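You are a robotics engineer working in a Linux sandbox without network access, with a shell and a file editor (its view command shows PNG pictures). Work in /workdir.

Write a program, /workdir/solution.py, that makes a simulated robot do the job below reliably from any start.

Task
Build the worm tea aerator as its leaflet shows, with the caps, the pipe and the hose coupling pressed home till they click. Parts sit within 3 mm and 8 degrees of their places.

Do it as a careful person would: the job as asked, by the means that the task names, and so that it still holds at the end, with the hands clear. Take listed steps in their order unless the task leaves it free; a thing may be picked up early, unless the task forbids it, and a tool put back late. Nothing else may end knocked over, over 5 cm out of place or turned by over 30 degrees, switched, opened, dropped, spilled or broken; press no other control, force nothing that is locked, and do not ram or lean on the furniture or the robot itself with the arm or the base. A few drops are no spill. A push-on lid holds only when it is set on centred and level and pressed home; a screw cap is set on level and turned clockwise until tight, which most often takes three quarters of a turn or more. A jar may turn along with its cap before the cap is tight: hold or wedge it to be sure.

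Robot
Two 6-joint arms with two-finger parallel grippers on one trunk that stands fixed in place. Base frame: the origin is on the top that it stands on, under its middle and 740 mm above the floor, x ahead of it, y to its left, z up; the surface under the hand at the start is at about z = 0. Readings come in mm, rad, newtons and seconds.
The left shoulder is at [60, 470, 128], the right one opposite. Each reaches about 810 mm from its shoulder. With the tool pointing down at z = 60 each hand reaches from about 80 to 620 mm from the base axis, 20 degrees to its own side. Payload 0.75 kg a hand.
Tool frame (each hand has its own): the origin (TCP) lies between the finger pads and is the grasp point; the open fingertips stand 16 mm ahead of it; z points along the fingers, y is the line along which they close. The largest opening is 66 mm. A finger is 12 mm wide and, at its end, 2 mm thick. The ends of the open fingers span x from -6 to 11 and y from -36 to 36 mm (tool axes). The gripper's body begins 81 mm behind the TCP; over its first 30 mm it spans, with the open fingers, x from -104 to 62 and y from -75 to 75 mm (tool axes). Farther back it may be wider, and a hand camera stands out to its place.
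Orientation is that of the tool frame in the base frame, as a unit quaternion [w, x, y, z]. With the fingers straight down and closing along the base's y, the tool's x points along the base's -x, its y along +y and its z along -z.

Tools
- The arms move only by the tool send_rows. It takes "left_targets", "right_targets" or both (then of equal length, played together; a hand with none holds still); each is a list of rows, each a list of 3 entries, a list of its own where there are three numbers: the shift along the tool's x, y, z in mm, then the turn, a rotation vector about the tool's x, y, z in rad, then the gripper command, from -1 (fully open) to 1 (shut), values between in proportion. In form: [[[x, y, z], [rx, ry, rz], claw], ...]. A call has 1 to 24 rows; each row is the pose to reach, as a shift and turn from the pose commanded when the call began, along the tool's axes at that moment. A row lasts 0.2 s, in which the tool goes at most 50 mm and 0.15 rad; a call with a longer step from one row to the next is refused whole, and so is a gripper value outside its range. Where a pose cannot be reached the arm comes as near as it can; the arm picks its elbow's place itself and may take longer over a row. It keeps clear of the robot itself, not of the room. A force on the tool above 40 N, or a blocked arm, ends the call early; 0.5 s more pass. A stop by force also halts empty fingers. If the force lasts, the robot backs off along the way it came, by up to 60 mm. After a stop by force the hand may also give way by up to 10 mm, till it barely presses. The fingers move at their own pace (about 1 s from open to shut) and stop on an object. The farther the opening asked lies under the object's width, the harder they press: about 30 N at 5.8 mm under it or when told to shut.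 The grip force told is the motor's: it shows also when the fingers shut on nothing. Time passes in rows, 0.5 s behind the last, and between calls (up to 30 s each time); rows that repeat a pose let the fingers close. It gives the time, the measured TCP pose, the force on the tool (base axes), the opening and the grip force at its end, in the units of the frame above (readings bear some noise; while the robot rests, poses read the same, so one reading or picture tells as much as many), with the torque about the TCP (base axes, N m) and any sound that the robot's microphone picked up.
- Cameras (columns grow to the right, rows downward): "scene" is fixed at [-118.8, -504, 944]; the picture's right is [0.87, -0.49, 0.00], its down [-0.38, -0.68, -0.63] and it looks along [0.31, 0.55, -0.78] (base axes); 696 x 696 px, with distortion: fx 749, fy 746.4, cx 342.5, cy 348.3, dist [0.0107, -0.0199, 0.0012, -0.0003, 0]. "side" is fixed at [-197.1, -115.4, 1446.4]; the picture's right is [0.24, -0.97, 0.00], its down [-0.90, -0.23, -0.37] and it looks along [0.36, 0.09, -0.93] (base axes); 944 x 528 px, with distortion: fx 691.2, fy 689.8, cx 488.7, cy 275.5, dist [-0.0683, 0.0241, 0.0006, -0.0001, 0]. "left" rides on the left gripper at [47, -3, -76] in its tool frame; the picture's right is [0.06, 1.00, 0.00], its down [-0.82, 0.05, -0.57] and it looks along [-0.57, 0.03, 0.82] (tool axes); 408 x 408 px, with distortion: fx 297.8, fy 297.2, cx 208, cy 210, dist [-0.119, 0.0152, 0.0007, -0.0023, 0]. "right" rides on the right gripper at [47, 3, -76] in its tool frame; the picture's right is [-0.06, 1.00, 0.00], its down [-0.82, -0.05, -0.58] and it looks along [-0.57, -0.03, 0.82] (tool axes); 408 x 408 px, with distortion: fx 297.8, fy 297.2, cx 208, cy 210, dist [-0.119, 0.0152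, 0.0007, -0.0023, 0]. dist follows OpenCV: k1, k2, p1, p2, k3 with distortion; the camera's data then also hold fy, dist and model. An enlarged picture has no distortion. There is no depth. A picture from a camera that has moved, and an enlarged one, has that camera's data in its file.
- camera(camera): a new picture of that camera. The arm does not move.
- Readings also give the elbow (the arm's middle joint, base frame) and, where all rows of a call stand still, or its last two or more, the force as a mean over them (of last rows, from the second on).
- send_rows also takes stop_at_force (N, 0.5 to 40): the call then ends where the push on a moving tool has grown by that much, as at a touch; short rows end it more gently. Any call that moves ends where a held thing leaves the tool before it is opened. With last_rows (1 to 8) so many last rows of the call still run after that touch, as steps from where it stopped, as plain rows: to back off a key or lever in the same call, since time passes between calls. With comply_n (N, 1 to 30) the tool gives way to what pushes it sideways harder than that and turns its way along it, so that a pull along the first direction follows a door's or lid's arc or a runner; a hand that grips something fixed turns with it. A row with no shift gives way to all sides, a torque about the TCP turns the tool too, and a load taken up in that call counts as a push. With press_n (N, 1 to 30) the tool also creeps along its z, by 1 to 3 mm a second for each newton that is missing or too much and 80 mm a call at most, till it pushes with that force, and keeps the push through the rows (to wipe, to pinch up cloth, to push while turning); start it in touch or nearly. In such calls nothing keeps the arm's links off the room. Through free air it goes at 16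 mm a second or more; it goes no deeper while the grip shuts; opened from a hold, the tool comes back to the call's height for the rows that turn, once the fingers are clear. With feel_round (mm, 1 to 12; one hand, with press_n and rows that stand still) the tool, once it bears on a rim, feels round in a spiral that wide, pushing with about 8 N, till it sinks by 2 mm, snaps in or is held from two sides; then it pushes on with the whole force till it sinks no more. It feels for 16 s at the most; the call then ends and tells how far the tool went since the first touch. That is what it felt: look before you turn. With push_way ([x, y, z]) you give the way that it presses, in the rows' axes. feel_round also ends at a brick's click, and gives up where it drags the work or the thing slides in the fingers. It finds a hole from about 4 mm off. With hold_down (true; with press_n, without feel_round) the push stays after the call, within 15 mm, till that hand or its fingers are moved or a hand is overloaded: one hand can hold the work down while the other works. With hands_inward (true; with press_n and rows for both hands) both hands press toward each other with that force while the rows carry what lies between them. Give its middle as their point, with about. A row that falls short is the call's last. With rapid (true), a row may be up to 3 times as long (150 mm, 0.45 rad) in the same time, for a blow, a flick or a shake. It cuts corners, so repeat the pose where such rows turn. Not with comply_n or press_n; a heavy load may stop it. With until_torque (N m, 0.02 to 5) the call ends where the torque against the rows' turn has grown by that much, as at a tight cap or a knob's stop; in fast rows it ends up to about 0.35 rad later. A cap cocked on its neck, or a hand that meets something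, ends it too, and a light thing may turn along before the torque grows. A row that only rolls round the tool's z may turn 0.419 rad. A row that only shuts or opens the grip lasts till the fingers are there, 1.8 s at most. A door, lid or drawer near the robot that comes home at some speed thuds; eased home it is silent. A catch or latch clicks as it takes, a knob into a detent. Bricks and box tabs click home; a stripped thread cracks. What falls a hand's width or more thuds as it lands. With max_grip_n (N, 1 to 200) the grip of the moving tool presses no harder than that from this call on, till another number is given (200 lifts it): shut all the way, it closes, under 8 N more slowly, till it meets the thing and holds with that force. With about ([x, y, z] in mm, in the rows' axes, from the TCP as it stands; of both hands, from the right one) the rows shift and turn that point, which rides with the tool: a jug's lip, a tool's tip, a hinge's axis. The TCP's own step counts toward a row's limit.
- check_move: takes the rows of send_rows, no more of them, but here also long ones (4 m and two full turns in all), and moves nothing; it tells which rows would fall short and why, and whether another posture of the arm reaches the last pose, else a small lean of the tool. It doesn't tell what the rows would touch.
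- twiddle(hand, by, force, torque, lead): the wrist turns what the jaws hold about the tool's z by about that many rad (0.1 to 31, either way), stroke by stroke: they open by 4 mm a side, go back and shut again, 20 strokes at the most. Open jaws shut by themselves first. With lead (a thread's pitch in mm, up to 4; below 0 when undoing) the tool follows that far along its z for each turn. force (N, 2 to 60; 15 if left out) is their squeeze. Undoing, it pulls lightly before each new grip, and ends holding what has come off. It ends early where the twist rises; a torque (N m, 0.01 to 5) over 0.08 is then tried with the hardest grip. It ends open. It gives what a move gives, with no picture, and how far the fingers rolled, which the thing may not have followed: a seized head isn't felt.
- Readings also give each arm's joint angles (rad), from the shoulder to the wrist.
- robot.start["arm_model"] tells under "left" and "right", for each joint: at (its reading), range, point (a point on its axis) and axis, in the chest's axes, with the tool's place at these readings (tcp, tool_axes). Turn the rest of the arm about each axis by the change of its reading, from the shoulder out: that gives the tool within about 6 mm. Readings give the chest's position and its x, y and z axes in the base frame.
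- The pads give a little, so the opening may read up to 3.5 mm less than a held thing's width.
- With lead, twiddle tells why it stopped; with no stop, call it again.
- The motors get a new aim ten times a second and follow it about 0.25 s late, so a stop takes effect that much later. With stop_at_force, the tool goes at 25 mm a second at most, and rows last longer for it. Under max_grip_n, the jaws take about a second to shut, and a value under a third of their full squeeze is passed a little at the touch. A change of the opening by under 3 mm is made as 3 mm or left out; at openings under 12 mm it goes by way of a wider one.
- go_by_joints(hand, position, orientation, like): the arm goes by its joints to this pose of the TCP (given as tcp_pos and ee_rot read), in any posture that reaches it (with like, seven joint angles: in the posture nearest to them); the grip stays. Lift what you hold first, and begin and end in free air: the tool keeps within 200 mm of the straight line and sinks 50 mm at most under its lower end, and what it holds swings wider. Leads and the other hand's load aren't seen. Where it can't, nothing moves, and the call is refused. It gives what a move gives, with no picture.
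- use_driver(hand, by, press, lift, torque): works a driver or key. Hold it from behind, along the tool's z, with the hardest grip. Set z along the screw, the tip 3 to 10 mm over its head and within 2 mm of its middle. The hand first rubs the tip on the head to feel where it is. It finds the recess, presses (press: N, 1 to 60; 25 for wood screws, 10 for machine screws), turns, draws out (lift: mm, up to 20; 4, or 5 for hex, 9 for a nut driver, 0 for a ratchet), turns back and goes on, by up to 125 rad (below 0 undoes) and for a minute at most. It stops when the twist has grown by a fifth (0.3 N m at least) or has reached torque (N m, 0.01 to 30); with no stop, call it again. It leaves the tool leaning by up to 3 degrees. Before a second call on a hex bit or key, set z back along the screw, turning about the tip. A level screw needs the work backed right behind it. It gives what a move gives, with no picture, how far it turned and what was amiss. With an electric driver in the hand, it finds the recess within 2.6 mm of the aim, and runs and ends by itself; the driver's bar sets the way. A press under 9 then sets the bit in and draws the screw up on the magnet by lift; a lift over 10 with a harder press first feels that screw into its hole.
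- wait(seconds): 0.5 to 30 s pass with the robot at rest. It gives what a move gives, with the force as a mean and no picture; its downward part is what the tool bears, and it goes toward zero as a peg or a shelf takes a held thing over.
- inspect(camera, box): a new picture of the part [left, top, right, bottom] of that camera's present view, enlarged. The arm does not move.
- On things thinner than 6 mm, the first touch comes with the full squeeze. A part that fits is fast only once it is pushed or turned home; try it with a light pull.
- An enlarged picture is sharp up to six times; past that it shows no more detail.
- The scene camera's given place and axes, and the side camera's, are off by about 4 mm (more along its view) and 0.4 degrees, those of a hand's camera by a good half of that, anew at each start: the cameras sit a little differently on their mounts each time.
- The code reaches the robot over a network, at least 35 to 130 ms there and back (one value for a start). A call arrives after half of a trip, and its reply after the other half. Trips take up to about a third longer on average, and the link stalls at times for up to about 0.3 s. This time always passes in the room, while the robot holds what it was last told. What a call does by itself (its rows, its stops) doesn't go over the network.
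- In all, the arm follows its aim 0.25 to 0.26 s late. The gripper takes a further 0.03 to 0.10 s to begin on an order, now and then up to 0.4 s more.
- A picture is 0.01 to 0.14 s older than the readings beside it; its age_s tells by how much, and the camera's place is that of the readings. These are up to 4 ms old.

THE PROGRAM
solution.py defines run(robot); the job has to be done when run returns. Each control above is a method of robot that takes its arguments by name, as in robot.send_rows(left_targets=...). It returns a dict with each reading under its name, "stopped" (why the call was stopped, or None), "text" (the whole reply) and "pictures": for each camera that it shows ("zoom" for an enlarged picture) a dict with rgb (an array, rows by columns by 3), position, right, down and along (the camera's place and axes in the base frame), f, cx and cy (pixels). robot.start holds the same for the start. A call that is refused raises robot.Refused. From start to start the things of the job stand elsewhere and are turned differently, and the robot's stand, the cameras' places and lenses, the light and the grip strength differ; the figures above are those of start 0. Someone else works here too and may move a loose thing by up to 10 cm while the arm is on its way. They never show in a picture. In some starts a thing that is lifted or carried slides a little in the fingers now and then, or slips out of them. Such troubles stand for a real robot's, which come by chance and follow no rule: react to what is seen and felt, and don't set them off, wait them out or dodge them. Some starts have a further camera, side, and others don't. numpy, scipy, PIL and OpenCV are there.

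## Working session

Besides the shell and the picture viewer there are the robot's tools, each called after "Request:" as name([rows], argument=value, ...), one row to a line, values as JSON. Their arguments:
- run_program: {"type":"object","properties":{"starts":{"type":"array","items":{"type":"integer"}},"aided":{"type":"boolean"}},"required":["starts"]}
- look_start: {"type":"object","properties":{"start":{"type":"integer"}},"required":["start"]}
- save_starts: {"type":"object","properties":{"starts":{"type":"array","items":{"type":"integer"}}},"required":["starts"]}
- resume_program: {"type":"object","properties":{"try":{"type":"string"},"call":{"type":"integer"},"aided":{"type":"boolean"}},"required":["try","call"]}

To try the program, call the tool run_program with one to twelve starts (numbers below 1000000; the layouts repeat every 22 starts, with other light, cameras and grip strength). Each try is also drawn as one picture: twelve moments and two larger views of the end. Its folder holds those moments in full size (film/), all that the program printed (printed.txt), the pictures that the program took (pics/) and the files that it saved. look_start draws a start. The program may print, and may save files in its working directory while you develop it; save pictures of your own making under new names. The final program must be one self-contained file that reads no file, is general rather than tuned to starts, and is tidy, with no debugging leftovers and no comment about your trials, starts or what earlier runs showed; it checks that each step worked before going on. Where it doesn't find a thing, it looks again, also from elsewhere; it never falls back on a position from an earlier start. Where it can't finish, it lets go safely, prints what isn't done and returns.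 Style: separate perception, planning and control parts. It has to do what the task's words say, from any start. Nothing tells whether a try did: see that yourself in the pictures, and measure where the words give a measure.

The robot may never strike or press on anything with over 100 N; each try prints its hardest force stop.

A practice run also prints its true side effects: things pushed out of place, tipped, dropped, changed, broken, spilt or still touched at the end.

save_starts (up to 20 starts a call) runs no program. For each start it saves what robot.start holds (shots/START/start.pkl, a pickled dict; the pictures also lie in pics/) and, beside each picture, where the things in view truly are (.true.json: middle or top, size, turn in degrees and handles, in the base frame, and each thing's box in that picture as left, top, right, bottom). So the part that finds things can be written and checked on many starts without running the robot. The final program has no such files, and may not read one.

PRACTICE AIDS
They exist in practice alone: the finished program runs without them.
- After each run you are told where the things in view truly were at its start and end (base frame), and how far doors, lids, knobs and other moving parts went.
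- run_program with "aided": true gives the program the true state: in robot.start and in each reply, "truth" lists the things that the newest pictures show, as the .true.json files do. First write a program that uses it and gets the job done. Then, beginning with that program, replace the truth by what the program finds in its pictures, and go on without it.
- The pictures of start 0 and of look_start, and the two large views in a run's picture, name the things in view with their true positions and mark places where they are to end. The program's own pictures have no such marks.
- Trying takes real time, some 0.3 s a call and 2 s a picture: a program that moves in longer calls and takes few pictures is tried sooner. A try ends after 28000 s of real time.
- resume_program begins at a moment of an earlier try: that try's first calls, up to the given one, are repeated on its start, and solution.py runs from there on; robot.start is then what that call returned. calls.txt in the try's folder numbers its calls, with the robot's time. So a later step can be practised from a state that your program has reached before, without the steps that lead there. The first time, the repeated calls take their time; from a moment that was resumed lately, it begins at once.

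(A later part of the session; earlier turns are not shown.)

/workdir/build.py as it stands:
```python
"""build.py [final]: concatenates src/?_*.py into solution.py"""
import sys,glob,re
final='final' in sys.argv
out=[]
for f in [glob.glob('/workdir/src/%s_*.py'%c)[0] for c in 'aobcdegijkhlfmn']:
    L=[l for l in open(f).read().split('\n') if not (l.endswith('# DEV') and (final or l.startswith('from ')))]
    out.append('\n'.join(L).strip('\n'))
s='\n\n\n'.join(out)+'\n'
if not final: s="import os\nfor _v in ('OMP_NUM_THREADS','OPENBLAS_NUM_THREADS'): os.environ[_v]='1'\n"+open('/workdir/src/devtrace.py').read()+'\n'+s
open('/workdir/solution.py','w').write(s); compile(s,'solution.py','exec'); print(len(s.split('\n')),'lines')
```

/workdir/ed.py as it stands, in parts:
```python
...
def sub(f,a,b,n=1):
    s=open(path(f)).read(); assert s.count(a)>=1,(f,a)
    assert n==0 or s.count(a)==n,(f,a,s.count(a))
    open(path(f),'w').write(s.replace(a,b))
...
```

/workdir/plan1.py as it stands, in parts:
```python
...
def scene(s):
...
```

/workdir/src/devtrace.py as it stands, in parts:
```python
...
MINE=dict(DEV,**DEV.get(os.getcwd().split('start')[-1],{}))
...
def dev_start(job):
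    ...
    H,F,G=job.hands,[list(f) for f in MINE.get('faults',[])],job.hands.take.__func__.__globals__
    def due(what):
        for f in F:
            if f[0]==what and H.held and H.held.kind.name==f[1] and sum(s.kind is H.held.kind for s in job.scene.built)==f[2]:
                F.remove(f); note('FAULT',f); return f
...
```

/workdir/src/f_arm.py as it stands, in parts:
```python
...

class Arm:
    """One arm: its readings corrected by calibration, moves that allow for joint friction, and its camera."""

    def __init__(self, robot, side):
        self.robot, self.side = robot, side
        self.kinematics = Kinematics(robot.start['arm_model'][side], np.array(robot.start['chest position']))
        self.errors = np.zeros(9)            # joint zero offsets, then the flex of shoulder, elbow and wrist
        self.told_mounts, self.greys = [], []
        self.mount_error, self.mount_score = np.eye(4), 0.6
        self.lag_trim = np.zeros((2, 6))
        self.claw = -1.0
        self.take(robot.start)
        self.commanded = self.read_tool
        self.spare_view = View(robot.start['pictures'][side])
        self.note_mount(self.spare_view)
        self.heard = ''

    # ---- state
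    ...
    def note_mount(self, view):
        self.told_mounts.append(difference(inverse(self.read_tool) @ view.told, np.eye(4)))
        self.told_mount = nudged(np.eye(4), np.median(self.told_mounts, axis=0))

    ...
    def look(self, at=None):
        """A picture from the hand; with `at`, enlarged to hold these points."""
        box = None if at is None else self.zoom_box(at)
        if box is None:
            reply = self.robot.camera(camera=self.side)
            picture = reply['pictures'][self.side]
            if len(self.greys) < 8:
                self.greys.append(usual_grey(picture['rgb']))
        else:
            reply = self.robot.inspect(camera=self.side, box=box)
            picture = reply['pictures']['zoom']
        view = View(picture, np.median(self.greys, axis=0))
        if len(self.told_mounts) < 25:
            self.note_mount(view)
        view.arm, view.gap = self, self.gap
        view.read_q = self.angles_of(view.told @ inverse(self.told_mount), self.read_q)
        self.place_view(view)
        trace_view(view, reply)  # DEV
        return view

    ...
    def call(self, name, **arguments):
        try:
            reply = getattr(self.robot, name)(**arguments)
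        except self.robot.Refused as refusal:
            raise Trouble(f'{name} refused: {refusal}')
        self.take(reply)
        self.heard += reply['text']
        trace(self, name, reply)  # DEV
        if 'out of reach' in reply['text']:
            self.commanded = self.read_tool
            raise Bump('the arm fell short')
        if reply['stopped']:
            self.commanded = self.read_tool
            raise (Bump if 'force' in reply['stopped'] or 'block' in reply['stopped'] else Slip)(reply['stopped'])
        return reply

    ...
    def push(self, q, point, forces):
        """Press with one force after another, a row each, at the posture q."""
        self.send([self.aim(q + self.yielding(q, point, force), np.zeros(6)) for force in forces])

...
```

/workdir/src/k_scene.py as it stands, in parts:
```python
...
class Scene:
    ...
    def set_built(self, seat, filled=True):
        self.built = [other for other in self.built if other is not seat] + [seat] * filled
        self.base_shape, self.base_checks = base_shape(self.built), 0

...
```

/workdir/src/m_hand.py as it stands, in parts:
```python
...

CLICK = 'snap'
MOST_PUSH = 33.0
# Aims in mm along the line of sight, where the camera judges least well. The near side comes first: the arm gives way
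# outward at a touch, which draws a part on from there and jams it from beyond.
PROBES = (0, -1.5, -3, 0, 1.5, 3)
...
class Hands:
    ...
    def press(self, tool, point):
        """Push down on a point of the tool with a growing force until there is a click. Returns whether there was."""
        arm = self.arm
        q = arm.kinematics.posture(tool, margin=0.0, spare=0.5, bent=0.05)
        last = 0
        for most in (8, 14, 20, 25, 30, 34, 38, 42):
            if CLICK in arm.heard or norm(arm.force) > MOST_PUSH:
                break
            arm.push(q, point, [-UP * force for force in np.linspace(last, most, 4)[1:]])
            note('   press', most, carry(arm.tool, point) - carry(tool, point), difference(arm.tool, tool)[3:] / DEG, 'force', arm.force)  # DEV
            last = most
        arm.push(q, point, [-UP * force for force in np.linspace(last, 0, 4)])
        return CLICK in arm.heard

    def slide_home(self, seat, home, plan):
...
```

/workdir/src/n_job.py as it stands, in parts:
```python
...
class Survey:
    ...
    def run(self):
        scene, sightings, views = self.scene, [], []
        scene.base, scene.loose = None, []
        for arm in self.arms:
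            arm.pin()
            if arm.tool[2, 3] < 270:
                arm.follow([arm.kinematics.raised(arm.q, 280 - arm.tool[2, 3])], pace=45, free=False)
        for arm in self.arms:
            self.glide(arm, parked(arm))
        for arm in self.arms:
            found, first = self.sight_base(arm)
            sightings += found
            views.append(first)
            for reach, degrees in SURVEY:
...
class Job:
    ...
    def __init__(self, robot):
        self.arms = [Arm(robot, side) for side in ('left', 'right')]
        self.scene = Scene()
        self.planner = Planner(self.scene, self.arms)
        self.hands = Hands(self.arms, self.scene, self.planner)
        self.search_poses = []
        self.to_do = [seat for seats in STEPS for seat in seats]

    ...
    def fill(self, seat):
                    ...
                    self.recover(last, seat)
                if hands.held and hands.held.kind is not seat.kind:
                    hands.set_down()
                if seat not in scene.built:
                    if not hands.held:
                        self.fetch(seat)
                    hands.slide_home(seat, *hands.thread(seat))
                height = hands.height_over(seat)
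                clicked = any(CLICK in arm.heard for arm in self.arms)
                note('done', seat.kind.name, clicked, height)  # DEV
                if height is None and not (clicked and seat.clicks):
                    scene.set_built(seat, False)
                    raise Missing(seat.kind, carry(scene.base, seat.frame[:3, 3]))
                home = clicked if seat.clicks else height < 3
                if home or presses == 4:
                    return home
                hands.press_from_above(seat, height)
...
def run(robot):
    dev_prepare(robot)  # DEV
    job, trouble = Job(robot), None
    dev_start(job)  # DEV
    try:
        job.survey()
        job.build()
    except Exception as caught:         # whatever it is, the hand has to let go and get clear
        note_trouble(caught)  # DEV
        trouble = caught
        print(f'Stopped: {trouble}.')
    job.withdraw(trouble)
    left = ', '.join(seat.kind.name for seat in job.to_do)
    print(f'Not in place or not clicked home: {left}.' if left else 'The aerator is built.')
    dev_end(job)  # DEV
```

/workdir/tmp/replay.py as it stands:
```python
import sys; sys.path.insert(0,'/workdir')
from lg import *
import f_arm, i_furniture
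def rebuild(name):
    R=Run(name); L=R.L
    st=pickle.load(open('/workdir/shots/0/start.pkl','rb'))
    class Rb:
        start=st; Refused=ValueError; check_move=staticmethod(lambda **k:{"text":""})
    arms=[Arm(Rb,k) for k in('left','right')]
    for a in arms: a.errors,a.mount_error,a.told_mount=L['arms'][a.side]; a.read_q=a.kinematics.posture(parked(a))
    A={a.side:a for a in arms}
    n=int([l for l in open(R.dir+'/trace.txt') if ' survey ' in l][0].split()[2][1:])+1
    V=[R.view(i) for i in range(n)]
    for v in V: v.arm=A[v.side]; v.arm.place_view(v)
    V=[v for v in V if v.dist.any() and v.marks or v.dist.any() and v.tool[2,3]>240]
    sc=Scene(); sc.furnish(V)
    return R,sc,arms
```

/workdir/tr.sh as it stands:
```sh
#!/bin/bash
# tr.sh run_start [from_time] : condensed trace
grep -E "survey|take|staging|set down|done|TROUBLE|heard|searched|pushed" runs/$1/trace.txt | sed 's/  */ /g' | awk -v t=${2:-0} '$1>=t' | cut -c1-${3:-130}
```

Request:
resume_program(try="015_start2", call=379)

```text
start 2: the program ran to its end; ended at 675 s after 9 calls; force stops 0; side effects: ae cap3 is still touched; picture: runs/027_start2/film.png
truly, at the start (base frame, mm): rubber gasket middle [454.0, 200.0, 6.0], turned 165.0 degrees; air stone middle [322.0, 315.0, 32.0], turned 117.0 degrees; rubber gasket middle [322.0, 397.0, 6.0], turned 145.0 degrees; air stone middle [350.0, 239.0, 32.0], turned -4.0 degrees; rubber gasket middle [321.0, 185.0, 15.0], turned 4.0 degrees; air stone middle [432.0, 379.0, 23.0], turned 29.0 degrees; rubber gasket middle [437.0, 112.0, 6.0], turned -24.0 degrees; air stone middle [403.0, 227.0, 32.0], turned -84.0 degrees; spacer collar middle [281.0, -287.0, 20.0], turned 21.0 degrees; mesh basket middle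 [346.0, -205.0, 49.0], turned -167.0 degrees; basket lid middle [209.0, -333.0, 16.0], turned 158.0 degrees; stone cap middle [274.0, 312.0, 18.0], turned -172.0 degrees; stone cap middle [225.0, 255.0, 18.0], turned 163.0 degrees; stone cap middle [269.0, 393.0, 9.0], turned -160.0 degrees; stone cap middle [171.0, 145.0, 9.0], turned -85.0 degrees; air pipe middle [382.0, -390.0, 92.0], turned -91.0 degrees
truly, at the end (base frame, mm): rubber gasket middle [275.0, -90.0, 33.0], turned 115.0 degrees; air stone middle [275.0, 10.0, 62.0], turned 82.0 degrees; rubber gasket middle [375.0, 10.0, 33.0], turned 107.0 degrees; air stone middle [275.0, -91.0, 62.0], turned -4.0 degrees; rubber gasket middle [275.0, 10.0, 33.0], turned 32.0 degrees; air stone middle [374.0, 11.0, 62.0], turned -13.0 degrees; rubber gasket middle [375.0, -91.0, 33.0], turned -72.0 degrees; air stone middle [376.0, -90.0, 62.0], turned -17.0 degrees; spacer collar middle [281.0, -287.0, 20.0], turned 21.0 degrees; mesh basket middle [346.0, -205.0, 49.0], turned -167.0 degrees; basket lid middle [209.0, -333.0, 16.0], turned 158.0 degrees; stone cap middle [275.0, -90.0, 93.0], turned -160.0 degrees; stone cap middle [375.0, -90.0, 93.0], turned 110.0 degrees; stone cap middle [375.0, 10.0, 93.0], turned 161.0 degrees; stone cap middle [275.0, 10.0, 93.0], turned 89.0 degrees; air pipe middle [382.0, -390.0, 92.0], turned -91.0 degrees
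start d [-0.25  0.29 -0.26] F [ 0.6 -1.3 13.6] gap 22.6 []
[14, 12.6, 11.1, 9.7, 8.3, 6.9, 5.4, 4] d [-0.13  0.28 -0.24] F [0.1 0.5 4.1] gap 22.6 []
['gap', 34] d [0.27 0.48 0.06] F [ 0.2 -0.8  0.6] gap 33.5 []
[0, 0] d [-0.02  0.17  0.36] F [ 0.2 -1.8 -0.2] gap 33.5 []
['gap', 14] d [-0.02 -0.33  0.77] F [ 1.2 -2.2  0.7] gap 22.6 []
[-4, -8] d [-0.02 -0.63  1.07] F [-1.8  1.2 -8.2] gap 22.6 []
[-12] d [-0.02 -1.64  2.07] F [ -2.    1.6 -10.8] gap 22.6 []
[0] d [-0.23 -0.63  0.76] F [ 1.4 -2.9  0. ] gap 22.6 []
```

```bash
cd /workdir && cat ed.py && grep -n "heard\|CLICK" src/*.py && cat > tmp/e1.py <<'E'
from ed import *
sub('f_arm','''class Arm:
    """One arm: its readings corrected by calibration, moves that allow for joint friction, and its camera."""

    def __init__(self, robot, side):
        self.robot, self.side = robot, side
''','''class Ear:
    """Follows the catches by their sounds: one snaps as it takes, and pops if it lets go again."""

    def __init__(self):
        self.clicked = False            # whether the catch of the part now being fitted holds
        self.undone = 0                 # earlier catches that have let go

    def listen(self, reply):
        for sound in re.findall(r'snap|pop', ' '.join(re.findall(r'heard:.*', reply['text']))):
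            self.undone += sound == 'pop' and not self.clicked
            self.clicked = sound == 'snap'


class Arm:
    """One arm: its readings corrected by calibration, moves that allow for joint friction, and its camera."""

    def __init__(self, robot, side, ear):
        self.robot, self.side, self.ear = robot, side, ear
''')
sub('f_arm','''        self.note_mount(self.spare_view)
        self.heard = ''
''','''        self.note_mount(self.spare_view)
''')
sub('f_arm',"        self.heard += reply['text']\n","        self.ear.listen(reply)\n")
sub('f_arm','''            picture = reply['pictures']['zoom']
''','''            picture = reply['pictures']['zoom']
        self.ear.listen(reply)
''')
sub('m_hand',"CLICK = 'snap'\nMOST_PUSH = 33.0\n","MOST_PUSH = 33.0\nLAST_PUSH = 4.0                 # stays while the fingers open; a catch may pop if it is unloaded with a jerk\n")
sub('m_hand',"if CLICK in arm.heard or","if arm.ear.clicked or")
sub('m_hand','''        arm.push(q, point, [-UP * force for force in np.linspace(last, 0, 4)])
        return CLICK in arm.heard
''','''        arm.push(q, point, [-UP * force for force in np.linspace(last, LAST_PUSH, 8)])
        return arm.ear.clicked
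''')
sub('n_job','''        self.arms = [Arm(robot, side) for side in ('left', 'right')]
''','''        self.ear = Ear()
        self.arms = [Arm(robot, side, self.ear) for side in ('left', 'right')]
''')
sub('n_job','''        for arm in self.arms:
            arm.heard = ''
''','''        self.ear.clicked = False
''')
sub('n_job',"clicked = any(CLICK in arm.heard for arm in self.arms)","clicked = self.ear.clicked")
sub('n_job','''    left = ', '.join(seat.kind.name for seat in job.to_do)
''','''    left = ', '.join([seat.kind.name for seat in job.to_do] + ['a part whose catch has let go'] * job.ear.undone)
''')
E
PYTHONPATH=. python3 tmp/e1.py; grep -n "Arm(" *.py tmp/*.py src/*.py | head -20
```

```text
def path(f): return '/workdir/src/'+f+('' if f.endswith('.py') else '.py')
def sub(f,a,b,n=1):
    s=open(path(f)).read(); assert s.count(a)>=1,(f,a)
    assert n==0 or s.count(a)==n,(f,a,s.count(a))
    open(path(f),'w').write(s.replace(a,b))
def between(f,a,b,new):
    """replace from the start of a up to (not including) b; b=None -> end of file"""
    s=open(path(f)).read(); assert s.count(a)==1,(f,a,s.count(a)); i=s.index(a)
    j=len(s) if b is None else s.index(b,i+len(a))
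    open(path(f),'w').write(s[:i]+new+s[j:])
src/f_arm.py:32:        self.heard = ''
src/f_arm.py:154:        self.heard += reply['text']
src/m_hand.py:7:CLICK = 'snap'
src/m_hand.py:256:            if CLICK in arm.heard or norm(arm.force) > MOST_PUSH:
src/m_hand.py:262:        return CLICK in arm.heard
src/n_job.py:219:            arm.heard = ''
src/n_job.py:232:                clicked = any(CLICK in arm.heard for arm in self.arms)
dv.py:24:        a=arms[s]=H.Arm(R,s); a.errors,a.mount_error,a.told_mount=L['arms'][s]
plan1.py:18:    arms=[Arm(R,k) for k in('left','right')]
self1.py:6:A={s:Arm(R,s) for s in('left','right')}
solution.py:10:    arm=Arm(robot,L['calls'][i]['side']); arm.commanded=L['calls'][i]['commanded']; arm.claw=claw_for(14)
srv5.py:4:arm=Arm(R,'left'); K=arm.kinematics
tmp/b2.py:18:                a=arms[s]=Arm(Rb,s); a.errors,a.mount_error,a.told_mount=R.L['arms'][s]
tmp/cover.py:5:arm=Arm(R,'left')
tmp/e1.py:42:sub('n_job','''        self.arms = [Arm(robot, side) for side in ('left', 'right')]
tmp/e1.py:44:        self.arms = [Arm(robot, side, self.ear) for side in ('left', 'right')]
tmp/exp_pop.py:10:    arm=Arm(robot,L['calls'][i]['side']); arm.commanded=L['calls'][i]['commanded']; arm.claw=claw_for(14)
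tmp/exp_servo.py:3:    arm=Arm(robot,'left'); K=arm.kinematics; D=[]
tmp/m2.py:8:        a=Arm(R,s); v=a.spare_view; v.read_q=a.read_q; v.gap=66; g_calibrate.note=lambda *a:0
tmp/replay.py:9:    arms=[Arm(Rb,k) for k in('left','right')]
tmp/solution_dev_020b.py:2727:        self.arms = [Arm(robot, side) for side in ('left', 'right')]
src/n_job.py:105:        self.arms = [Arm(robot, side, self.ear) for side in ('left', 'right')]
```

```bash
cd /workdir && sed -i 's/H.Arm(R,s)/H.Arm(R,s,None)/' dv.py && sed -i 's/Arm(R,k)/Arm(R,k,None)/' plan1.py && sed -i 's/Arm(Rb,k)/Arm(Rb,k,None)/' tmp/replay.py && echo '{"32":{"built":9,"steps":[0,1,2]}}' > tmp/dev.json && python3 build.py
```

```text
2982 lines
```

Request:
resume_program(try="020_start32", call=311)

```text
start 32: the program ran to its end; ended at 626 s after 41 calls; force stops 0; side effects: none; picture: runs/028_start32/film.png
truly, at the start (base frame, mm): rubber gasket middle [340.0, 221.0, 15.0], turned -119.0 degrees; air stone middle [286.0, 443.0, 23.0], turned -175.0 degrees; rubber gasket middle [246.0, 208.0, 15.0], turned 158.0 degrees; air stone middle [409.0, 286.0, 14.0], turned -88.0 degrees; rubber gasket middle [343.0, 453.0, 6.0], turned 79.0 degrees; air stone middle [413.0, 360.0, 23.0], turned -165.0 degrees; rubber gasket middle [409.0, 418.0, 6.0], turned 5.0 degrees; air stone middle [370.0, 154.0, 23.0], turned -133.0 degrees; spacer collar middle [224.0, -147.0, 15.0], turned -10.0 degrees; mesh basket middle [301.0, -152.0, 45.0], turned -39.0 degrees; basket lid middle [261.0, -351.0, 19.0], turned 154.0 degrees; stone cap middle [179.0, 444.0, 9.0], turned -119.0 degrees; stone cap middle [152.0, 298.0, 9.0], turned 102.0 degrees; stone cap middle [193.0, 243.0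, 18.0], turned 27.0 degrees; stone cap middle [174.0, 172.0, 18.0], turned 167.0 degrees; air pipe middle [328.0, -370.0, 92.0], turned -91.0 degrees
truly, at the end (base frame, mm): rubber gasket middle [325.0, -40.0, 33.0], turned -97.0 degrees; air stone middle [325.0, 60.0, 62.0], turned 135.0 degrees; rubber gasket middle [225.0, -40.0, 33.0], turned 141.0 degrees; air stone middle [225.0, 60.0, 62.0], turned 68.0 degrees; rubber gasket middle [325.0, 60.0, 33.0], turned 16.0 degrees; air stone middle [225.0, -40.0, 62.0], turned 141.0 degrees; rubber gasket middle [225.0, 60.0, 33.0], turned -25.0 degrees; air stone middle [325.0, -40.0, 62.0], turned -136.0 degrees; spacer collar middle [224.0, -147.0, 15.0], turned -10.0 degrees; mesh basket middle [301.0, -152.0, 45.0], turned -39.0 degrees; basket lid middle [261.0, -351.0, 19.0], turned 154.0 degrees; stone cap middle [179.0, 444.0, 9.0], turned -119.0 degrees; stone cap middle [152.0, 298.0, 9.0], turned 102.0 degrees; stone cap middle [193.0, 243.0, 18.0], turned 27.0 degrees; stone cap middle [325.0, -40.0, 94.0], turned 142.0 degrees; air pipe middle [328.0, -370.0, 92.0], turned -91.0 degrees
Stopped: the base is not in sight.
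Not in place or not clicked home: gasket, gasket, gasket, gasket, stone, stone, stone, stone, cap, cap, cap, cap, pipe, collar, basket, lid, coupling.
```

```bash
cd /workdir && grep -n "def set_built" -A8 src/k_scene.py && cat > tmp/e1.py <<'E'
from ed import *
sub('devtrace','''    def due(what):
''','''    if MINE.get('built',0)>=8:
        for s in G['STEPS'][0]+G['STEPS'][1]: job.scene.set_built(s)
    def due(what):
''')
E
PYTHONPATH=. python3 tmp/e1.py; python3 build.py
```

```text
61:    def set_built(self, seat, filled=True):
62-        self.built = [other for other in self.built if other is not seat] + [seat] * filled
63-        self.base_shape, self.base_checks = base_shape(self.built), 0
64-
65-    def parts(self, kind):
66-        return [part for part in self.loose if part.kind is kind]
67-
68-    def forget(self, part):
69-        self.loose = [other for other in self.loose if other is not part]
2984 lines
```

Request:
resume_program(try="020_start32", call=311)

```text
start 32: the program ran to its end; ended at 1720 s after 3317 calls; force stops 0; side effects: none; picture: runs/029_start32/film.png
truly, at the start (base frame, mm): rubber gasket middle [340.0, 221.0, 15.0], turned -119.0 degrees; air stone middle [286.0, 443.0, 23.0], turned -175.0 degrees; rubber gasket middle [246.0, 208.0, 15.0], turned 158.0 degrees; air stone middle [409.0, 286.0, 14.0], turned -88.0 degrees; rubber gasket middle [343.0, 453.0, 6.0], turned 79.0 degrees; air stone middle [413.0, 360.0, 23.0], turned -165.0 degrees; rubber gasket middle [409.0, 418.0, 6.0], turned 5.0 degrees; air stone middle [370.0, 154.0, 23.0], turned -133.0 degrees; spacer collar middle [224.0, -147.0, 15.0], turned -10.0 degrees; mesh basket middle [301.0, -152.0, 45.0], turned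 -39.0 degrees; basket lid middle [261.0, -351.0, 19.0], turned 154.0 degrees; stone cap middle [179.0, 444.0, 9.0], turned -119.0 degrees; stone cap middle [152.0, 298.0, 9.0], turned 102.0 degrees; stone cap middle [193.0, 243.0, 18.0], turned 27.0 degrees; stone cap middle [174.0, 172.0, 18.0], turned 167.0 degrees; air pipe middle [328.0, -370.0, 92.0], turned -91.0 degrees
truly, at the end (base frame, mm): rubber gasket middle [325.0, -40.0, 33.0], turned -97.0 degrees; air stone middle [325.0, 60.0, 62.0], turned 135.0 degrees; rubber gasket middle [226.0, -40.0, 33.0], turned 141.0 degrees; air stone middle [225.0, 60.0, 62.0], turned 68.0 degrees; rubber gasket middle [325.0, 60.0, 33.0], turned 16.0 degrees; air stone middle [225.0, -40.0, 62.0], turned 141.0 degrees; rubber gasket middle [225.0, 60.0, 33.0], turned -25.0 degrees; air stone middle [325.0, -40.0, 62.0], turned -136.0 degrees; spacer collar middle [224.0, -147.0, 15.0], turned -10.0 degrees; mesh basket middle [301.0, -152.0, 45.0], turned -39.0 degrees; basket lid middle [261.0, -351.0, 19.0], turned 154.0 degrees; stone cap middle [179.0, 444.0, 9.0], turned -119.0 degrees; stone cap middle [325.0, 60.0, 93.0], turned -132.0 degrees; stone cap middle [225.0, -40.0, 93.0], turned 31.0 degrees; stone cap middle [325.0, -40.0, 93.0], turned 142.0 degrees; air pipe middle [328.0, -370.0, 92.0], turned -91.0 degrees
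Stopped: no cap can be taken.
Not in place or not clicked home: cap, pipe, collar, basket, lid, coupling.
```

```bash
cd /workdir && ./tr.sh 029_start32 0 170 | head -70; grep -n "take cap" runs/020_start32/trace.txt | cut -c1-170
```

```text
 663.0 c65 v27 survey basket(304,-151,43;14;1.0) collar(225,-149,17;89;1.3) cap(192,241,17;1;1.6) cap(176,442,8;1;1.8) cap(150,296,8;2;1.4) coupling(149,-244,14;89;1.4) l
 679.8 c67 v28 done gasket False 2.36
 682.1 c69 v29 done gasket False 1.34
 684.6 c71 v30 done gasket False 0.72
 686.9 c73 v31 done gasket False 0.46
 690.3 c75 v32 done stone False -0.53
 692.6 c77 v33 done stone False 1.14
 695.1 c79 v34 done stone False -0.55
 697.4 c81 v35 done stone False 1.47
 699.9 c83 v36 done cap False 1.05
 718.1 c92 v37 [right send_rows] heard: snap
 725.3 c97 v38 done cap True 0.68
 725.3 c97 v38 take cap [192.1 240.74 17.48] [0.01 0.01 1. ] left lean 10.00 cost 0.68 
 760.5 c114 v42 [left send_rows] heard: snap
 767.6 c119 v43 done cap True 0.69
 767.6 c119 v43 take cap [151.15 294.7 8.95] [0.01 0. 1. ] left lean 20.00 cost 1.04 
 810.5 c140 v47 [left send_rows] heard: snap
 818.3 c145 v48 done cap True -0.19
 818.3 c145 v48 take cap [176.47 441.53 8.5 ] [ 0.02 -0. 1. ] left lean -24.00 cost 4.27 
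 827.2 c148 v49 take cap [177.12 442.54 7.78] [ 0.02 -0.01 1. ] NO PLAN staging
 831.8 c150 v50 take cap [176.88 442.52 7.81] [ 0.01 -0. 1. ] NO PLAN staging
 836.6 c152 v51 take cap [176.93 442.54 7.94] [ 0.02 -0.01 1. ] NO PLAN staging
 841.1 c154 v52 take cap [176.71 442.63 7.71] [ 0.01 -0.01 1. ] NO PLAN staging
 850.2 c158 v54 searched [(175, 443, 8)]
 850.2 c158 v54 take cap [175.24 443.19 7.55] [0.02 0. 1. ] NO PLAN staging
 855.5 c160 v55 TROUBLE Trouble no cap can be taken
 855.5 c160 v55 take cap [176.49 442.38 7.48] [ 0.01 -0.01 1. ] NO PLAN staging
 860.1 c162 v56 take cap [176.5 442.41 7.62] [ 0.01 -0.01 1. ] NO PLAN staging
 864.7 c164 v57 take cap [176.54 442.48 7.71] [ 0.02 -0. 1. ] NO PLAN staging
 869.2 c166 v58 take cap [176.5 442.45 7.56] [ 0.02 -0.01 1. ] NO PLAN staging
 890.3 c172 v60 searched [(178, 442, 8)]
 890.3 c172 v60 take cap [178.45 442.23 7.63] [ 0.01 -0.02 1. ] left lean -24.00 cost 4.02 
 905.7 c176 v61 take cap [177.02 442.57 7.8 ] [ 0. -0.01 1. ] NO PLAN staging
 910.3 c178 v62 TROUBLE Trouble no cap can be taken
 910.3 c178 v62 take cap [176.63 442.47 7.48] [ 0.01 -0.01 1. ] NO PLAN staging
 914.9 c180 v63 take cap [176.56 442.44 7.4 ] [ 0.01 -0.01 1. ] NO PLAN staging
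 919.6 c182 v64 take cap [176.64 442.38 7.47] [ 0.01 -0.01 1. ] NO PLAN staging
 927.7 c186 v66 searched [(176, 444, 8)]
 927.7 c186 v66 take cap [176.2 443.71 8.48] [-0.01 -0.01 1. ] NO PLAN staging
 932.1 c188 v67 take cap [176.63 442.74 7.55] [ 0.02 -0.01 1. ] NO PLAN staging
 936.7 c190 v68 take cap [176.63 442.35 7.6 ] [ 0.01 -0. 1. ] NO PLAN staging
 941.2 c192 v69 TROUBLE Trouble no cap can be taken
 941.2 c192 v69 take cap [176.66 442.61 7.69] [ 0.01 -0.01 1. ] NO PLAN staging
 945.7 c194 v70 take cap [176.48 442.4 7.61] [ 0.01 -0. 1. ] NO PLAN staging
 965.8 c200 v72 searched [(178, 440, 7)]
 965.8 c200 v72 take cap [178.39 440.41 6.99] [-0.01 -0.02 1. ] left lean -24.00 cost 3.98 
 980.5 c204 v73 take cap [176.73 442.55 7.42] [ 0.01 -0.01 1. ] NO PLAN staging
 985.0 c206 v74 take cap [176.66 442.67 7.61] [ 0.01 -0. 1. ] NO PLAN staging
 989.6 c208 v75 take cap [176.55 442.43 7.66] [ 0.01 -0.01 1. ] NO PLAN staging
 994.1 c210 v76 TROUBLE Trouble no cap can be taken
 994.1 c210 v76 take cap [176.66 442.51 7.77] [ 0.02 -0.01 1. ] NO PLAN staging
1003.3 c214 v78 searched [(175, 443, 7)]
1003.3 c214 v78 take cap [174.92 443.08 7.43] [0.02 0. 1. ] NO PLAN staging
1007.8 c216 v79 take cap [176.1 442.9 7.52] [ 0.01 -0.01 1. ] NO PLAN staging
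1012.9 c218 v80 take cap [176.6 442.41 7.22] [ 0.01 -0.01 1. ] NO PLAN staging
1017.4 c220 v81 take cap [176.58 442.5 7.25] [ 0.01 -0.01 1. ] NO PLAN staging
1022.0 c222 v82 take cap [176.74 442.4 7.55] [ 0.01 -0.01 1. ] NO PLAN staging
1026.6 c224 v83 TROUBLE Trouble no cap can be taken
1042.9 c228 v84 searched [(179, 442, 8)]
1042.9 c228 v84 take cap [178.71 442.23 7.64] [ 0. -0.02 1. ] left lean -24.00 cost 3.98 
1058.5 c232 v85 take cap [176.56 442.68 7.68] [ 0.01 -0.01 1. ] NO PLAN staging
1063.0 c234 v86 take cap [176.55 442.56 7.77] [ 0.01 -0.01 1. ] NO PLAN staging
1067.5 c236 v87 take cap [176.82 442.71 8.02] [ 0.02 -0.01 1. ] NO PLAN staging
1072.1 c238 v88 take cap [176.94 442.76 7.96] [ 0.01 -0.01 1. ] NO PLAN staging
1080.0 c242 v90 searched [(176, 444, 9)]
1080.0 c242 v90 take cap [176.44 443.58 8.54] [-0.01 -0.02 1. ] NO PLAN staging
1084.5 c244 v91 TROUBLE Trouble no cap can be taken
1084.5 c244 v91 take cap [176.7 442.5 7.6] [ 0.01 -0.01 1. ] NO PLAN staging
1089.2 c246 v92 take cap [176.7 442.68 7.71] [ 0.01 -0.01 1. ] NO PLAN staging
1093.8 c248 v93 take cap [176.87 442.58 7.7 ] [ 0.01 -0.01 1. ] NO PLAN staging
207: 519.0 c285 v83 take cap [174.08 169.42  19.05] [0.01 0.   1.  ] right lean 30.00 cost 0.50 
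231: 569.7 c314 v88 take cap [192.61 239.97  17.93] [0.01 0.01 1.  ] left lean 10.00 cost 0.68 
258: 615.9 c339 v93 take cap [151.22 294.78   9.04] [0.01 0.01 1.  ] left lean 20.00 cost 1.04 
290: 666.1 c365 v98 take cap [176.41 441.72   8.5 ] [0.02 0.   1.  ] left lean -24.00 cost 4.29 
316: 675.0 c368 v99 take cap [177.1  442.05   8.14] [ 0.01 -0.    1.  ] NO PLAN staging
```

```bash
cd /workdir && cat src/l_grasp.py
```

```text
from k_scene import *  # DEV

# ======================================================================================
# Planning: how to hold a part, take it and put it on
# ======================================================================================

PAD_MIDDLE = 2.0
FINGERTIPS = np.array([[6.5, 0, 15.7], [-2.0, 0, 15.7]])
LEANS = np.array([0, 10, 20, 30, 38, 45, 52, 59, -12, -24, -36]) * DEG
TURNING_LEANS = np.array([0, 20, 38, 45, 52, 70, 90, 110, 136, 141, -24, -38, -45, -70, -90, -110, -128, -134]) * DEG
RAISING_LEANS = np.array([38, 45, 52]) * DEG
HEADINGS = np.arange(-180, 180, 15) * DEG
LIFT, HOVER, RELEASE = 38.0, 22.0, 9.0
# Ways to vary a grip: its extra cost, how deep and how high it takes the part, and the room that the open fingers leave.
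GRIP_VARIANTS = ((0, 3, 0, 13), (0.1, 9, 0, 13), (0.5, 9, 1.5, 13), (0.9, 9, 0, 8), (1.3, 9, 3, 13), (1.5, 9, 1.5, 8),
                 (1.6, 11, 0, 11))


def grip(kind, lean, depth, rise=0.0):
    """Tool pose in the part's frame: leaning against its axis, with the axis `depth` ahead of the TCP."""
    axes, pad = tool_axes(0, lean), np.array([PAD_MIDDLE, 0, depth])
    tips = ((FINGERTIPS - pad) @ axes.T)[:, 2]
    height = np.clip(kind.grip_best, kind.grip_low + 1.5 - min(tips.min(), 0), kind.half - 1.5 - max(tips.max(), 0))
    return pose(axes, UP * (height + rise * np.sign(math.cos(lean))) - axes @ pad)


def lean_of(hold):
    return math.atan2(hold[0, 2], -hold[2, 2])


def lift_of(kind, frame):
    """The first move after the grip: the pipe is drawn out of its holder, all else goes straight up."""
    standing = kind is PIPE and abs(frame[2, 2]) > 0.9
    return frame[:3, 2] * np.sign(frame[2, 2]) * (LIFT + 20) if standing else UP * LIFT


def padded_hand(gap):
    """The hand's balls, with some room to spare around its body."""
    balls = hand_balls(gap)
    balls[:, 3] += np.clip(-balls[:, 2] / 25, 0, 3)
    return balls


def strain(arm, q):
    """How awkward a posture is: twisted, near a joint's end, near full stretch or near a singular place."""
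    wrist = arm.kinematics.chain(q)[1][3] - arm.kinematics.shoulder
    return (0.35 * q[3] ** 2 + 0.08 * q[5] ** 2 + 2 * ramp(arm.kinematics.spare(q), 0.25, 0.06) + 1.5 * ramp(q[4], 0.6, 0.25)
            + 1.5 * ramp(norm(wrist), 570, 598) + 2 * ramp(norm(wrist[:2]), 130, 50))


def cheapest(options, rest, limit=math.inf):
    """The best of (cost, option), under a limit, once `rest` has added its share; it returns (extra cost, plan) or None."""
    best = None
    for cost, option in sorted(options, key=lambda item: item[0]):
        if cost >= limit - 0.02:
            break
        found = rest(option)
        if found and cost + found[0] < limit:
            best = found[1]
            limit = best.cost = cost + found[0]
    return best


def remembered(function):
    """A function of a pose that works out each answer only once."""
    answers = {}

    def recall(frame):
        key = (frame * [50, 50, 50, 2]).round().astype(int).tobytes()
        if key not in answers:
            answers[key] = function(frame)
        return answers[key]
    return recall


class Plan:
    """A tool pose to reach, with what goes with it."""

    def __init__(self, arm, tool, **details):
        self.arm, self.tool, self.cost = arm, tool, 0.0
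        self.__dict__.update(details)


class Planner:
    """Chooses grasps and ways of putting down that the arm can reach without touching anything else."""

    def __init__(self, scene, arms):
        self.scene, self.arms = scene, arms
        self.parked_arms = {}
        for arm in arms:
            links = LINK_SHARES @ arm.kinematics.chain(arm.kinematics.posture(parked(arm)))[1][1:4]
            self.parked_arms[arm] = [Block(pose(None, middle), (radius, radius)) for middle, radius in zip(links, LINK_RADII)]
            self.parked_arms[arm].append(Block(parked(arm) @ pose(None, (-20, 0, -92)), (88, 78, 108)))

    def things(self, arm, without=None):
        """Obstacles for an arm: those of the scene, and the other arm, which is parked while this one works."""
        return self.scene.things(without) + self.parked_arms[self.arms[arm is self.arms[0]]]

    def way(self, arm, tool, held=None):
        """Postures that lead to a tool pose, with a part in the hand or none."""
        goal = None if tool is None else arm.kinematics.posture(tool, margin=0.03, spare=3.0, bent=0.15)
        for margin in () if goal is None else (14.0, 7.0, 3.0):
            found = route(arm, goal, self.load(arm, held), self.scene.floors() + self.things(arm), margin)
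            if found:
                return found
        raise NoWay('no clear way')

    def viewpoint(self, arm, point, distance=185.0, spare=25.0, held=None, avoid=()):
        """A clear tool pose with a slanting view of the point, from another side than the poses to `avoid`."""
        blocks, options = self.things(arm), []
        balls = self.load(arm, held)
        for extra, swerve, lean in itertools.product((0, 45, 100), np.arange(-180, 180, 30) * DEG, (-10, 5, 20, 35)):
            tool = viewing_pose(arm, point, distance + extra, bearing(arm, point) + swerve, lean * DEG, 0.4 if held else 0.18)
            q = arm.kinematics.posture(tool)
            if q is not None:
                again = sum(3 * ramp(norm(difference(tool, other)[3:]), 1.0, 0.3) for other in avoid)
                options.append((strain(arm, q) + extra / 70 + ((lean - 8) / 25) ** 2 + again, (tool, q)))

        def rest_of(option):
            tool, q = option
            if room_along(arm, [q], balls, blocks + self.scene.floors())[0] < 16:
                return None
            eye = carry(tool, arm.mount[:3, 3])
            sight = point + unit(eye - point) * np.arange(spare + 12, norm(eye - point), 8)[:, None]
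            return 2 * ramp(clearance(sight[None], np.zeros(len(sight)), blocks)[0], 12, 0), Plan(arm, tool)
        plan = cheapest(options, rest_of)
        return plan and plan.tool

    @staticmethod
    def load(arm, held):
        """The balls that ride on the tool."""
        if not held:
            return hand_balls(arm.gap)
        return np.r_[hand_balls(arm.gap), np.c_[carry(held.frame, held.kind.balls[:, :3]), held.kind.balls[:, 3]]]

    @staticmethod
    def postures(arm, tools):
        """Postures for tool poses, as far as each is in reach and near the one before."""
        found = []
        for tool in tools:
            q = arm.kinematics.posture(tool)
            if q is None or found and np.abs(q - found[-1]).max() > 0.8:
                break
            found.append(q)
        return found

    def taking(self, arm, part, use, leans, near=None, without=None, limit=math.inf):
        """The best grasp of a part. `use(grip)` plans what is done with it next; `near` is a posture to stay close to."""
        kind, rest, use = part.kind, self.scene.resting(part), remembered(use)
        floors, own = self.scene.floors(), Part(kind, rest).blocks()
        things = [block for block in self.things(arm, without or part) if block not in ROBOT_BODY]
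        toward = -UP if abs(rest[2, 2]) < 0.999 else level(bearing(arm, part.middle))
        frames = [framed(rest[:3, 3], side * rest[:3, 2], toward) @ pose(turn_z(heading))
                  for side in ((1, -1) if kind.either_way else (1,)) for heading in HEADINGS]
        options = []
        for lean in leans:
            hold = grip(kind, lean, 9)
            for frame in frames:
                tool = frame @ hold
                q = arm.kinematics.posture(tool) if tool[2, 2] < -0.5 and abs(tool[2, 1]) < 0.5 else None
                if q is not None and use(hold):
                    cost = strain(arm, q) + 4 * tool[2, 1] ** 2 + (0 if near is None else min(sweep(arm, q, near) / 200, 0.7))
                    cost += sum(1.5 * ramp(norm(difference(tool, other)[3:]), 0.7, 0.2) for other in part.tried_grasps)
                    options.append((cost + use(hold).cost, (frame, lean)))

        def rest_of(option):
            frame, lean = option
            for extra, depth, rise, spare in GRIP_VARIANTS:
                hold = grip(kind, lean, depth, rise)
                if depth < 6 and (kind.grip_high - kind.grip_low < 30 or not use(hold)):
                    continue
                tool, opening = frame @ hold, min(kind.width + spare, WIDE_OPEN)
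                back = unit(0.25 * UP - tool[:3, 2])
                way = self.postures(arm, [shifted(tool, back * d) for d in np.linspace(0, kind.stand_off, 5)])
                lifted = self.postures(arm, [tool, shifted(tool, lift_of(kind, frame))])
                if len(way) < 5 or len(lifted) < 2:
                    return None
                hand = padded_hand(opening)
                if room_along(arm, way[:1], hand, floors)[0] < 0.7:
                    continue
                room = room_along(arm, way + lifted[1:], hand, things).min()
                if room < -12:
                    return None
                if room < 1.5 or room_along(arm, way, hand, own).min() < 0.5:
                    continue
                from_body = room_along(arm, way + lifted[1:], hand, ROBOT_BODY).min()
                if from_body < -9 or from_body < 12 and not arm.clears_body([lifted[1], way[-1], way[0]], opening):
                    return None
                plan = Plan(arm, tool, part=part, grip=hold, rest=rest, opening=opening, back=back, lean=lean)
                return extra + 1.5 * ramp(room, 8, 1.5) + 3 * ramp(from_body, 12, -9), plan
            return None
        return cheapest(options, rest_of, limit)

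    def putting(self, arm, kind, hold, target, travel=0.0, presses=False, without=None, near=None, rating=None):
        """The best way to bring a part, held with the tool at `hold` in its frame, down onto a target pose.

        The part may be turned about the vertical, at the cost of `rating(pose)`. It slides `travel` mm from the first
        touch; where the hand cannot follow so far, it is let go `drop` mm early."""
        floors, things = self.scene.floors(), self.things(arm, without)
        above = max(travel + HOVER, (kind.depth(-target[:3, 2]) - (target[:3, :3] @ hold[:3, 3])[2]) + 28)
        heights = np.linspace(above, 0, int(above / 7) + 2)
        most = 0.0 if presses else max(travel - 22, 0.0)
        hand = padded_hand(min(kind.width + RELEASE, WIDE_OPEN))
        options = []
        for heading in HEADINGS + bearing(arm, target[:3, 3]):
            frame = pose(turn_z(heading) @ target[:3, :3], target[:3, 3])
            tool = frame @ hold
            q = arm.kinematics.posture(shifted(tool, UP * above)) if tool[2, 2] < -0.48 else None
            if q is not None:
                give = np.abs(arm.yielding(q, carry(inverse(hold), kind.mouth), -UP * (30 if presses else 10)))
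                cost = strain(arm, q) + 12 * (give[3] + give[5]) + (0 if near is None else min(sweep(arm, q, near) / 100, 1.5))
                options.append((cost, tool))

        def rest_of(tool):
            way = self.postures(arm, [shifted(tool, UP * h) for h in heights])
            room = room_along(arm, way, hand, things)
            free = (room > 1.0) & (room_along(arm, way, hand, floors) > 0.7)
            count = int(np.argmin(np.r_[free, False]))
            if not count or heights[count - 1] > most:
                return None
            while count > 1 and room[count - 1] < 3 and heights[count - 2] <= most and heights[count - 1] > 0:
                count -= 1
            drop = heights[count - 1]
            extra = drop / 25 + ramp(room[:count].min(), 4, 1) + (rating(tool @ inverse(hold)) if rating else 0)
            return extra < math.inf and (extra, Plan(arm, tool, drop=drop, above=above))
        return cheapest(options, rest_of)

    def seating(self, arm, seat, hold, without=None, near=None):
        """The best way onto a seat; grips that hide the part's mouth or tip it out of the picture cost more."""
        awkward = 0.7 * ((lean_of(hold) - seat.kind.lean) / seat.kind.lean_spread) ** 2
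        plan = awkward < 4 and self.putting(arm, seat.kind, hold, pose(None, carry(self.scene.base, seat.frame[:3, 3])),
                                            seat.travel, seat.clicks, without, near)
        if plan:
            plan.cost += awkward
        return plan

    def free_spots(self, arm, kind, near, without=None):
        """Bare places of the bench with room around and above them and within easy reach, the handiest first."""
        points = Grid(20.0, (80, 480), (-540, 541)).points(0).reshape(-1, 3)
        blocks = self.things(arm, without) + self.scene.floors()[1:]
        room = clearance(points[:, None] + UP * 6, np.zeros(1), blocks, enough=kind.radius + 70) - kind.radius
        headroom = clearance(points[:, None] + UP * 110, np.zeros(1), self.things(arm, without), enough=150.0)
        reach = norm((points - arm.kinematics.shoulder)[:, :2], axis=1)
        cost = (3 * ramp(room, 65, 12) ** 2 + 2 * ramp(headroom, 150, 60) + ((reach - 370) / 150) ** 2
                + norm((points - near)[:, :2], axis=1) / 400)
        cost[(room < 12) | ~self.scene.on_bench(points)] = math.inf
        found = []
        while cost.min() < math.inf and len(found) < 3:
            found.append(points[np.argmin(cost)])
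            cost[norm(points - found[-1], axis=1) < 70] = math.inf
        return found

    def shelving(self, arm, kind, near, without=None):
        """A function that plans how to set a held part down near a point: upright, or else lying and easy to take."""
        spots = self.free_spots(arm, kind, near, without)
        seat = min((seat for seats in STEPS for seat in seats if seat.kind is kind), key=lambda seat: seat in self.scene.built)

        def standing(hold, spot, posture=None):
            return self.putting(arm, kind, hold, pose(None, spot + UP * kind.half), without=without, near=posture)

        @remembered
        def onward(hold):
            """What follows when the part is taken from lying: the pipe is stood up, all else goes on its seat."""
            return standing(hold, spots[0]) if kind is PIPE else self.seating(arm, seat, hold, without)

        @remembered
        def handiness(frame):
            around = self.things(arm, without) + self.scene.floors()[1:]
            if clearance(carry(frame, kind.balls[None, :, :3]), kind.balls[:, 3], around)[0] < 5:
                return math.inf
            plan = self.taking(arm, Part(kind, frame), onward, RAISING_LEANS, without=without)
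            return 0.5 + plan.cost if plan else math.inf

        def plan_for(hold, posture=None):
            lean, plans = lean_of(hold), []
            for spot in spots:
                if abs(lean) < 62 * DEG:
                    plans.append(standing(hold, spot, posture))
                if 28 * DEG < abs(lean) < 152 * DEG and not any(plans):
                    lying = framed(spot + UP * kind.radius, EX, -UP * np.sign(lean))
                    plans.append(self.putting(arm, kind, hold, lying, without=without, near=posture, rating=handiness))
            return min(filter(None, plans), key=lambda plan: plan.cost + 0.15 * plans.index(plan), default=None)
        return plan_for

    def best_taking(self, parts, use, leans, chosen):
        """The best grasp of any of the parts, by the arm `chosen` or by either.

        Parts on the deck go first, and those that have given trouble last."""
        best, limit = None, math.inf
        pairs = [(norm((part.middle - arm.kinematics.shoulder)[:2]), arm, part) for part in parts for arm in self.arms]
        for reach, arm, part in sorted(pairs, key=lambda pair: abs(pair[0] - 350)):
            if chosen in (None, arm) and reach < 760:
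                handicap = part.failures - 5 * (self.scene.ground(part.middle) == DECK)
                plan = self.taking(arm, part, use(arm, part), leans, chosen and chosen.q, limit=limit - handicap)
                if plan:
                    best, limit = plan, plan.cost + handicap
        return best

    def direct(self, parts, seat, chosen=None):
        """The best grasp from which one of the parts can go straight onto the seat."""
        return self.best_taking(parts, lambda arm, part: lambda hold: self.seating(arm, seat, hold, part), LEANS, chosen)

    def staging(self, parts, chosen=None):
        """The best grasp with which one of the parts can be set down elsewhere, more handily."""
        return self.best_taking(parts, lambda arm, part: self.shelving(arm, part.kind, part.middle, part),
                                TURNING_LEANS, chosen)

    def thumbing(self, seat, height, busy):
        """The best way to set the fingertips on a part that stands `height` above its seat; the `busy` arm is preferred.

        A part that does not click is then pushed down by `depth`, as far as the hand can follow it."""
        point, hand = carry(self.scene.base, seat.pressed_at + UP * height), hand_balls(seat.gap)
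        travel = 0.0 if seat.clicks else height
        depths = np.r_[-HOVER - seat.top + seat.pressed_at[2], np.linspace(0, travel, int(travel / 7) + 2)]
        options = []
        for arm, lean, heading in itertools.product(self.arms, (0, 12, 24, 36), HEADINGS):
            axes, tip = tool_axes(heading, lean * DEG), FINGERTIPS[0] if lean else FINGERTIPS.mean(0)
            tool = pose(axes, point - axes @ tip)
            q = arm.kinematics.posture(shifted(tool, -UP * depths[0]))
            if q is not None:
                options.append((strain(arm, q) + lean / 30 + 0.5 * (arm is not busy), Plan(arm, tool, tip=tip)))

        def rest_of(plan):
            way = self.postures(plan.arm, [shifted(plan.tool, -UP * depth) for depth in depths])
            free = room_along(plan.arm, way, hand, self.things(plan.arm, seat)) > 0.5
            count = int(np.argmin(np.r_[free, False]))
            plan.depth = depths[count - 1]
            return count > 1 and plan.depth >= min(travel, 10) and ((travel - plan.depth) / 40, plan)
        return cheapest(options, rest_of)
```

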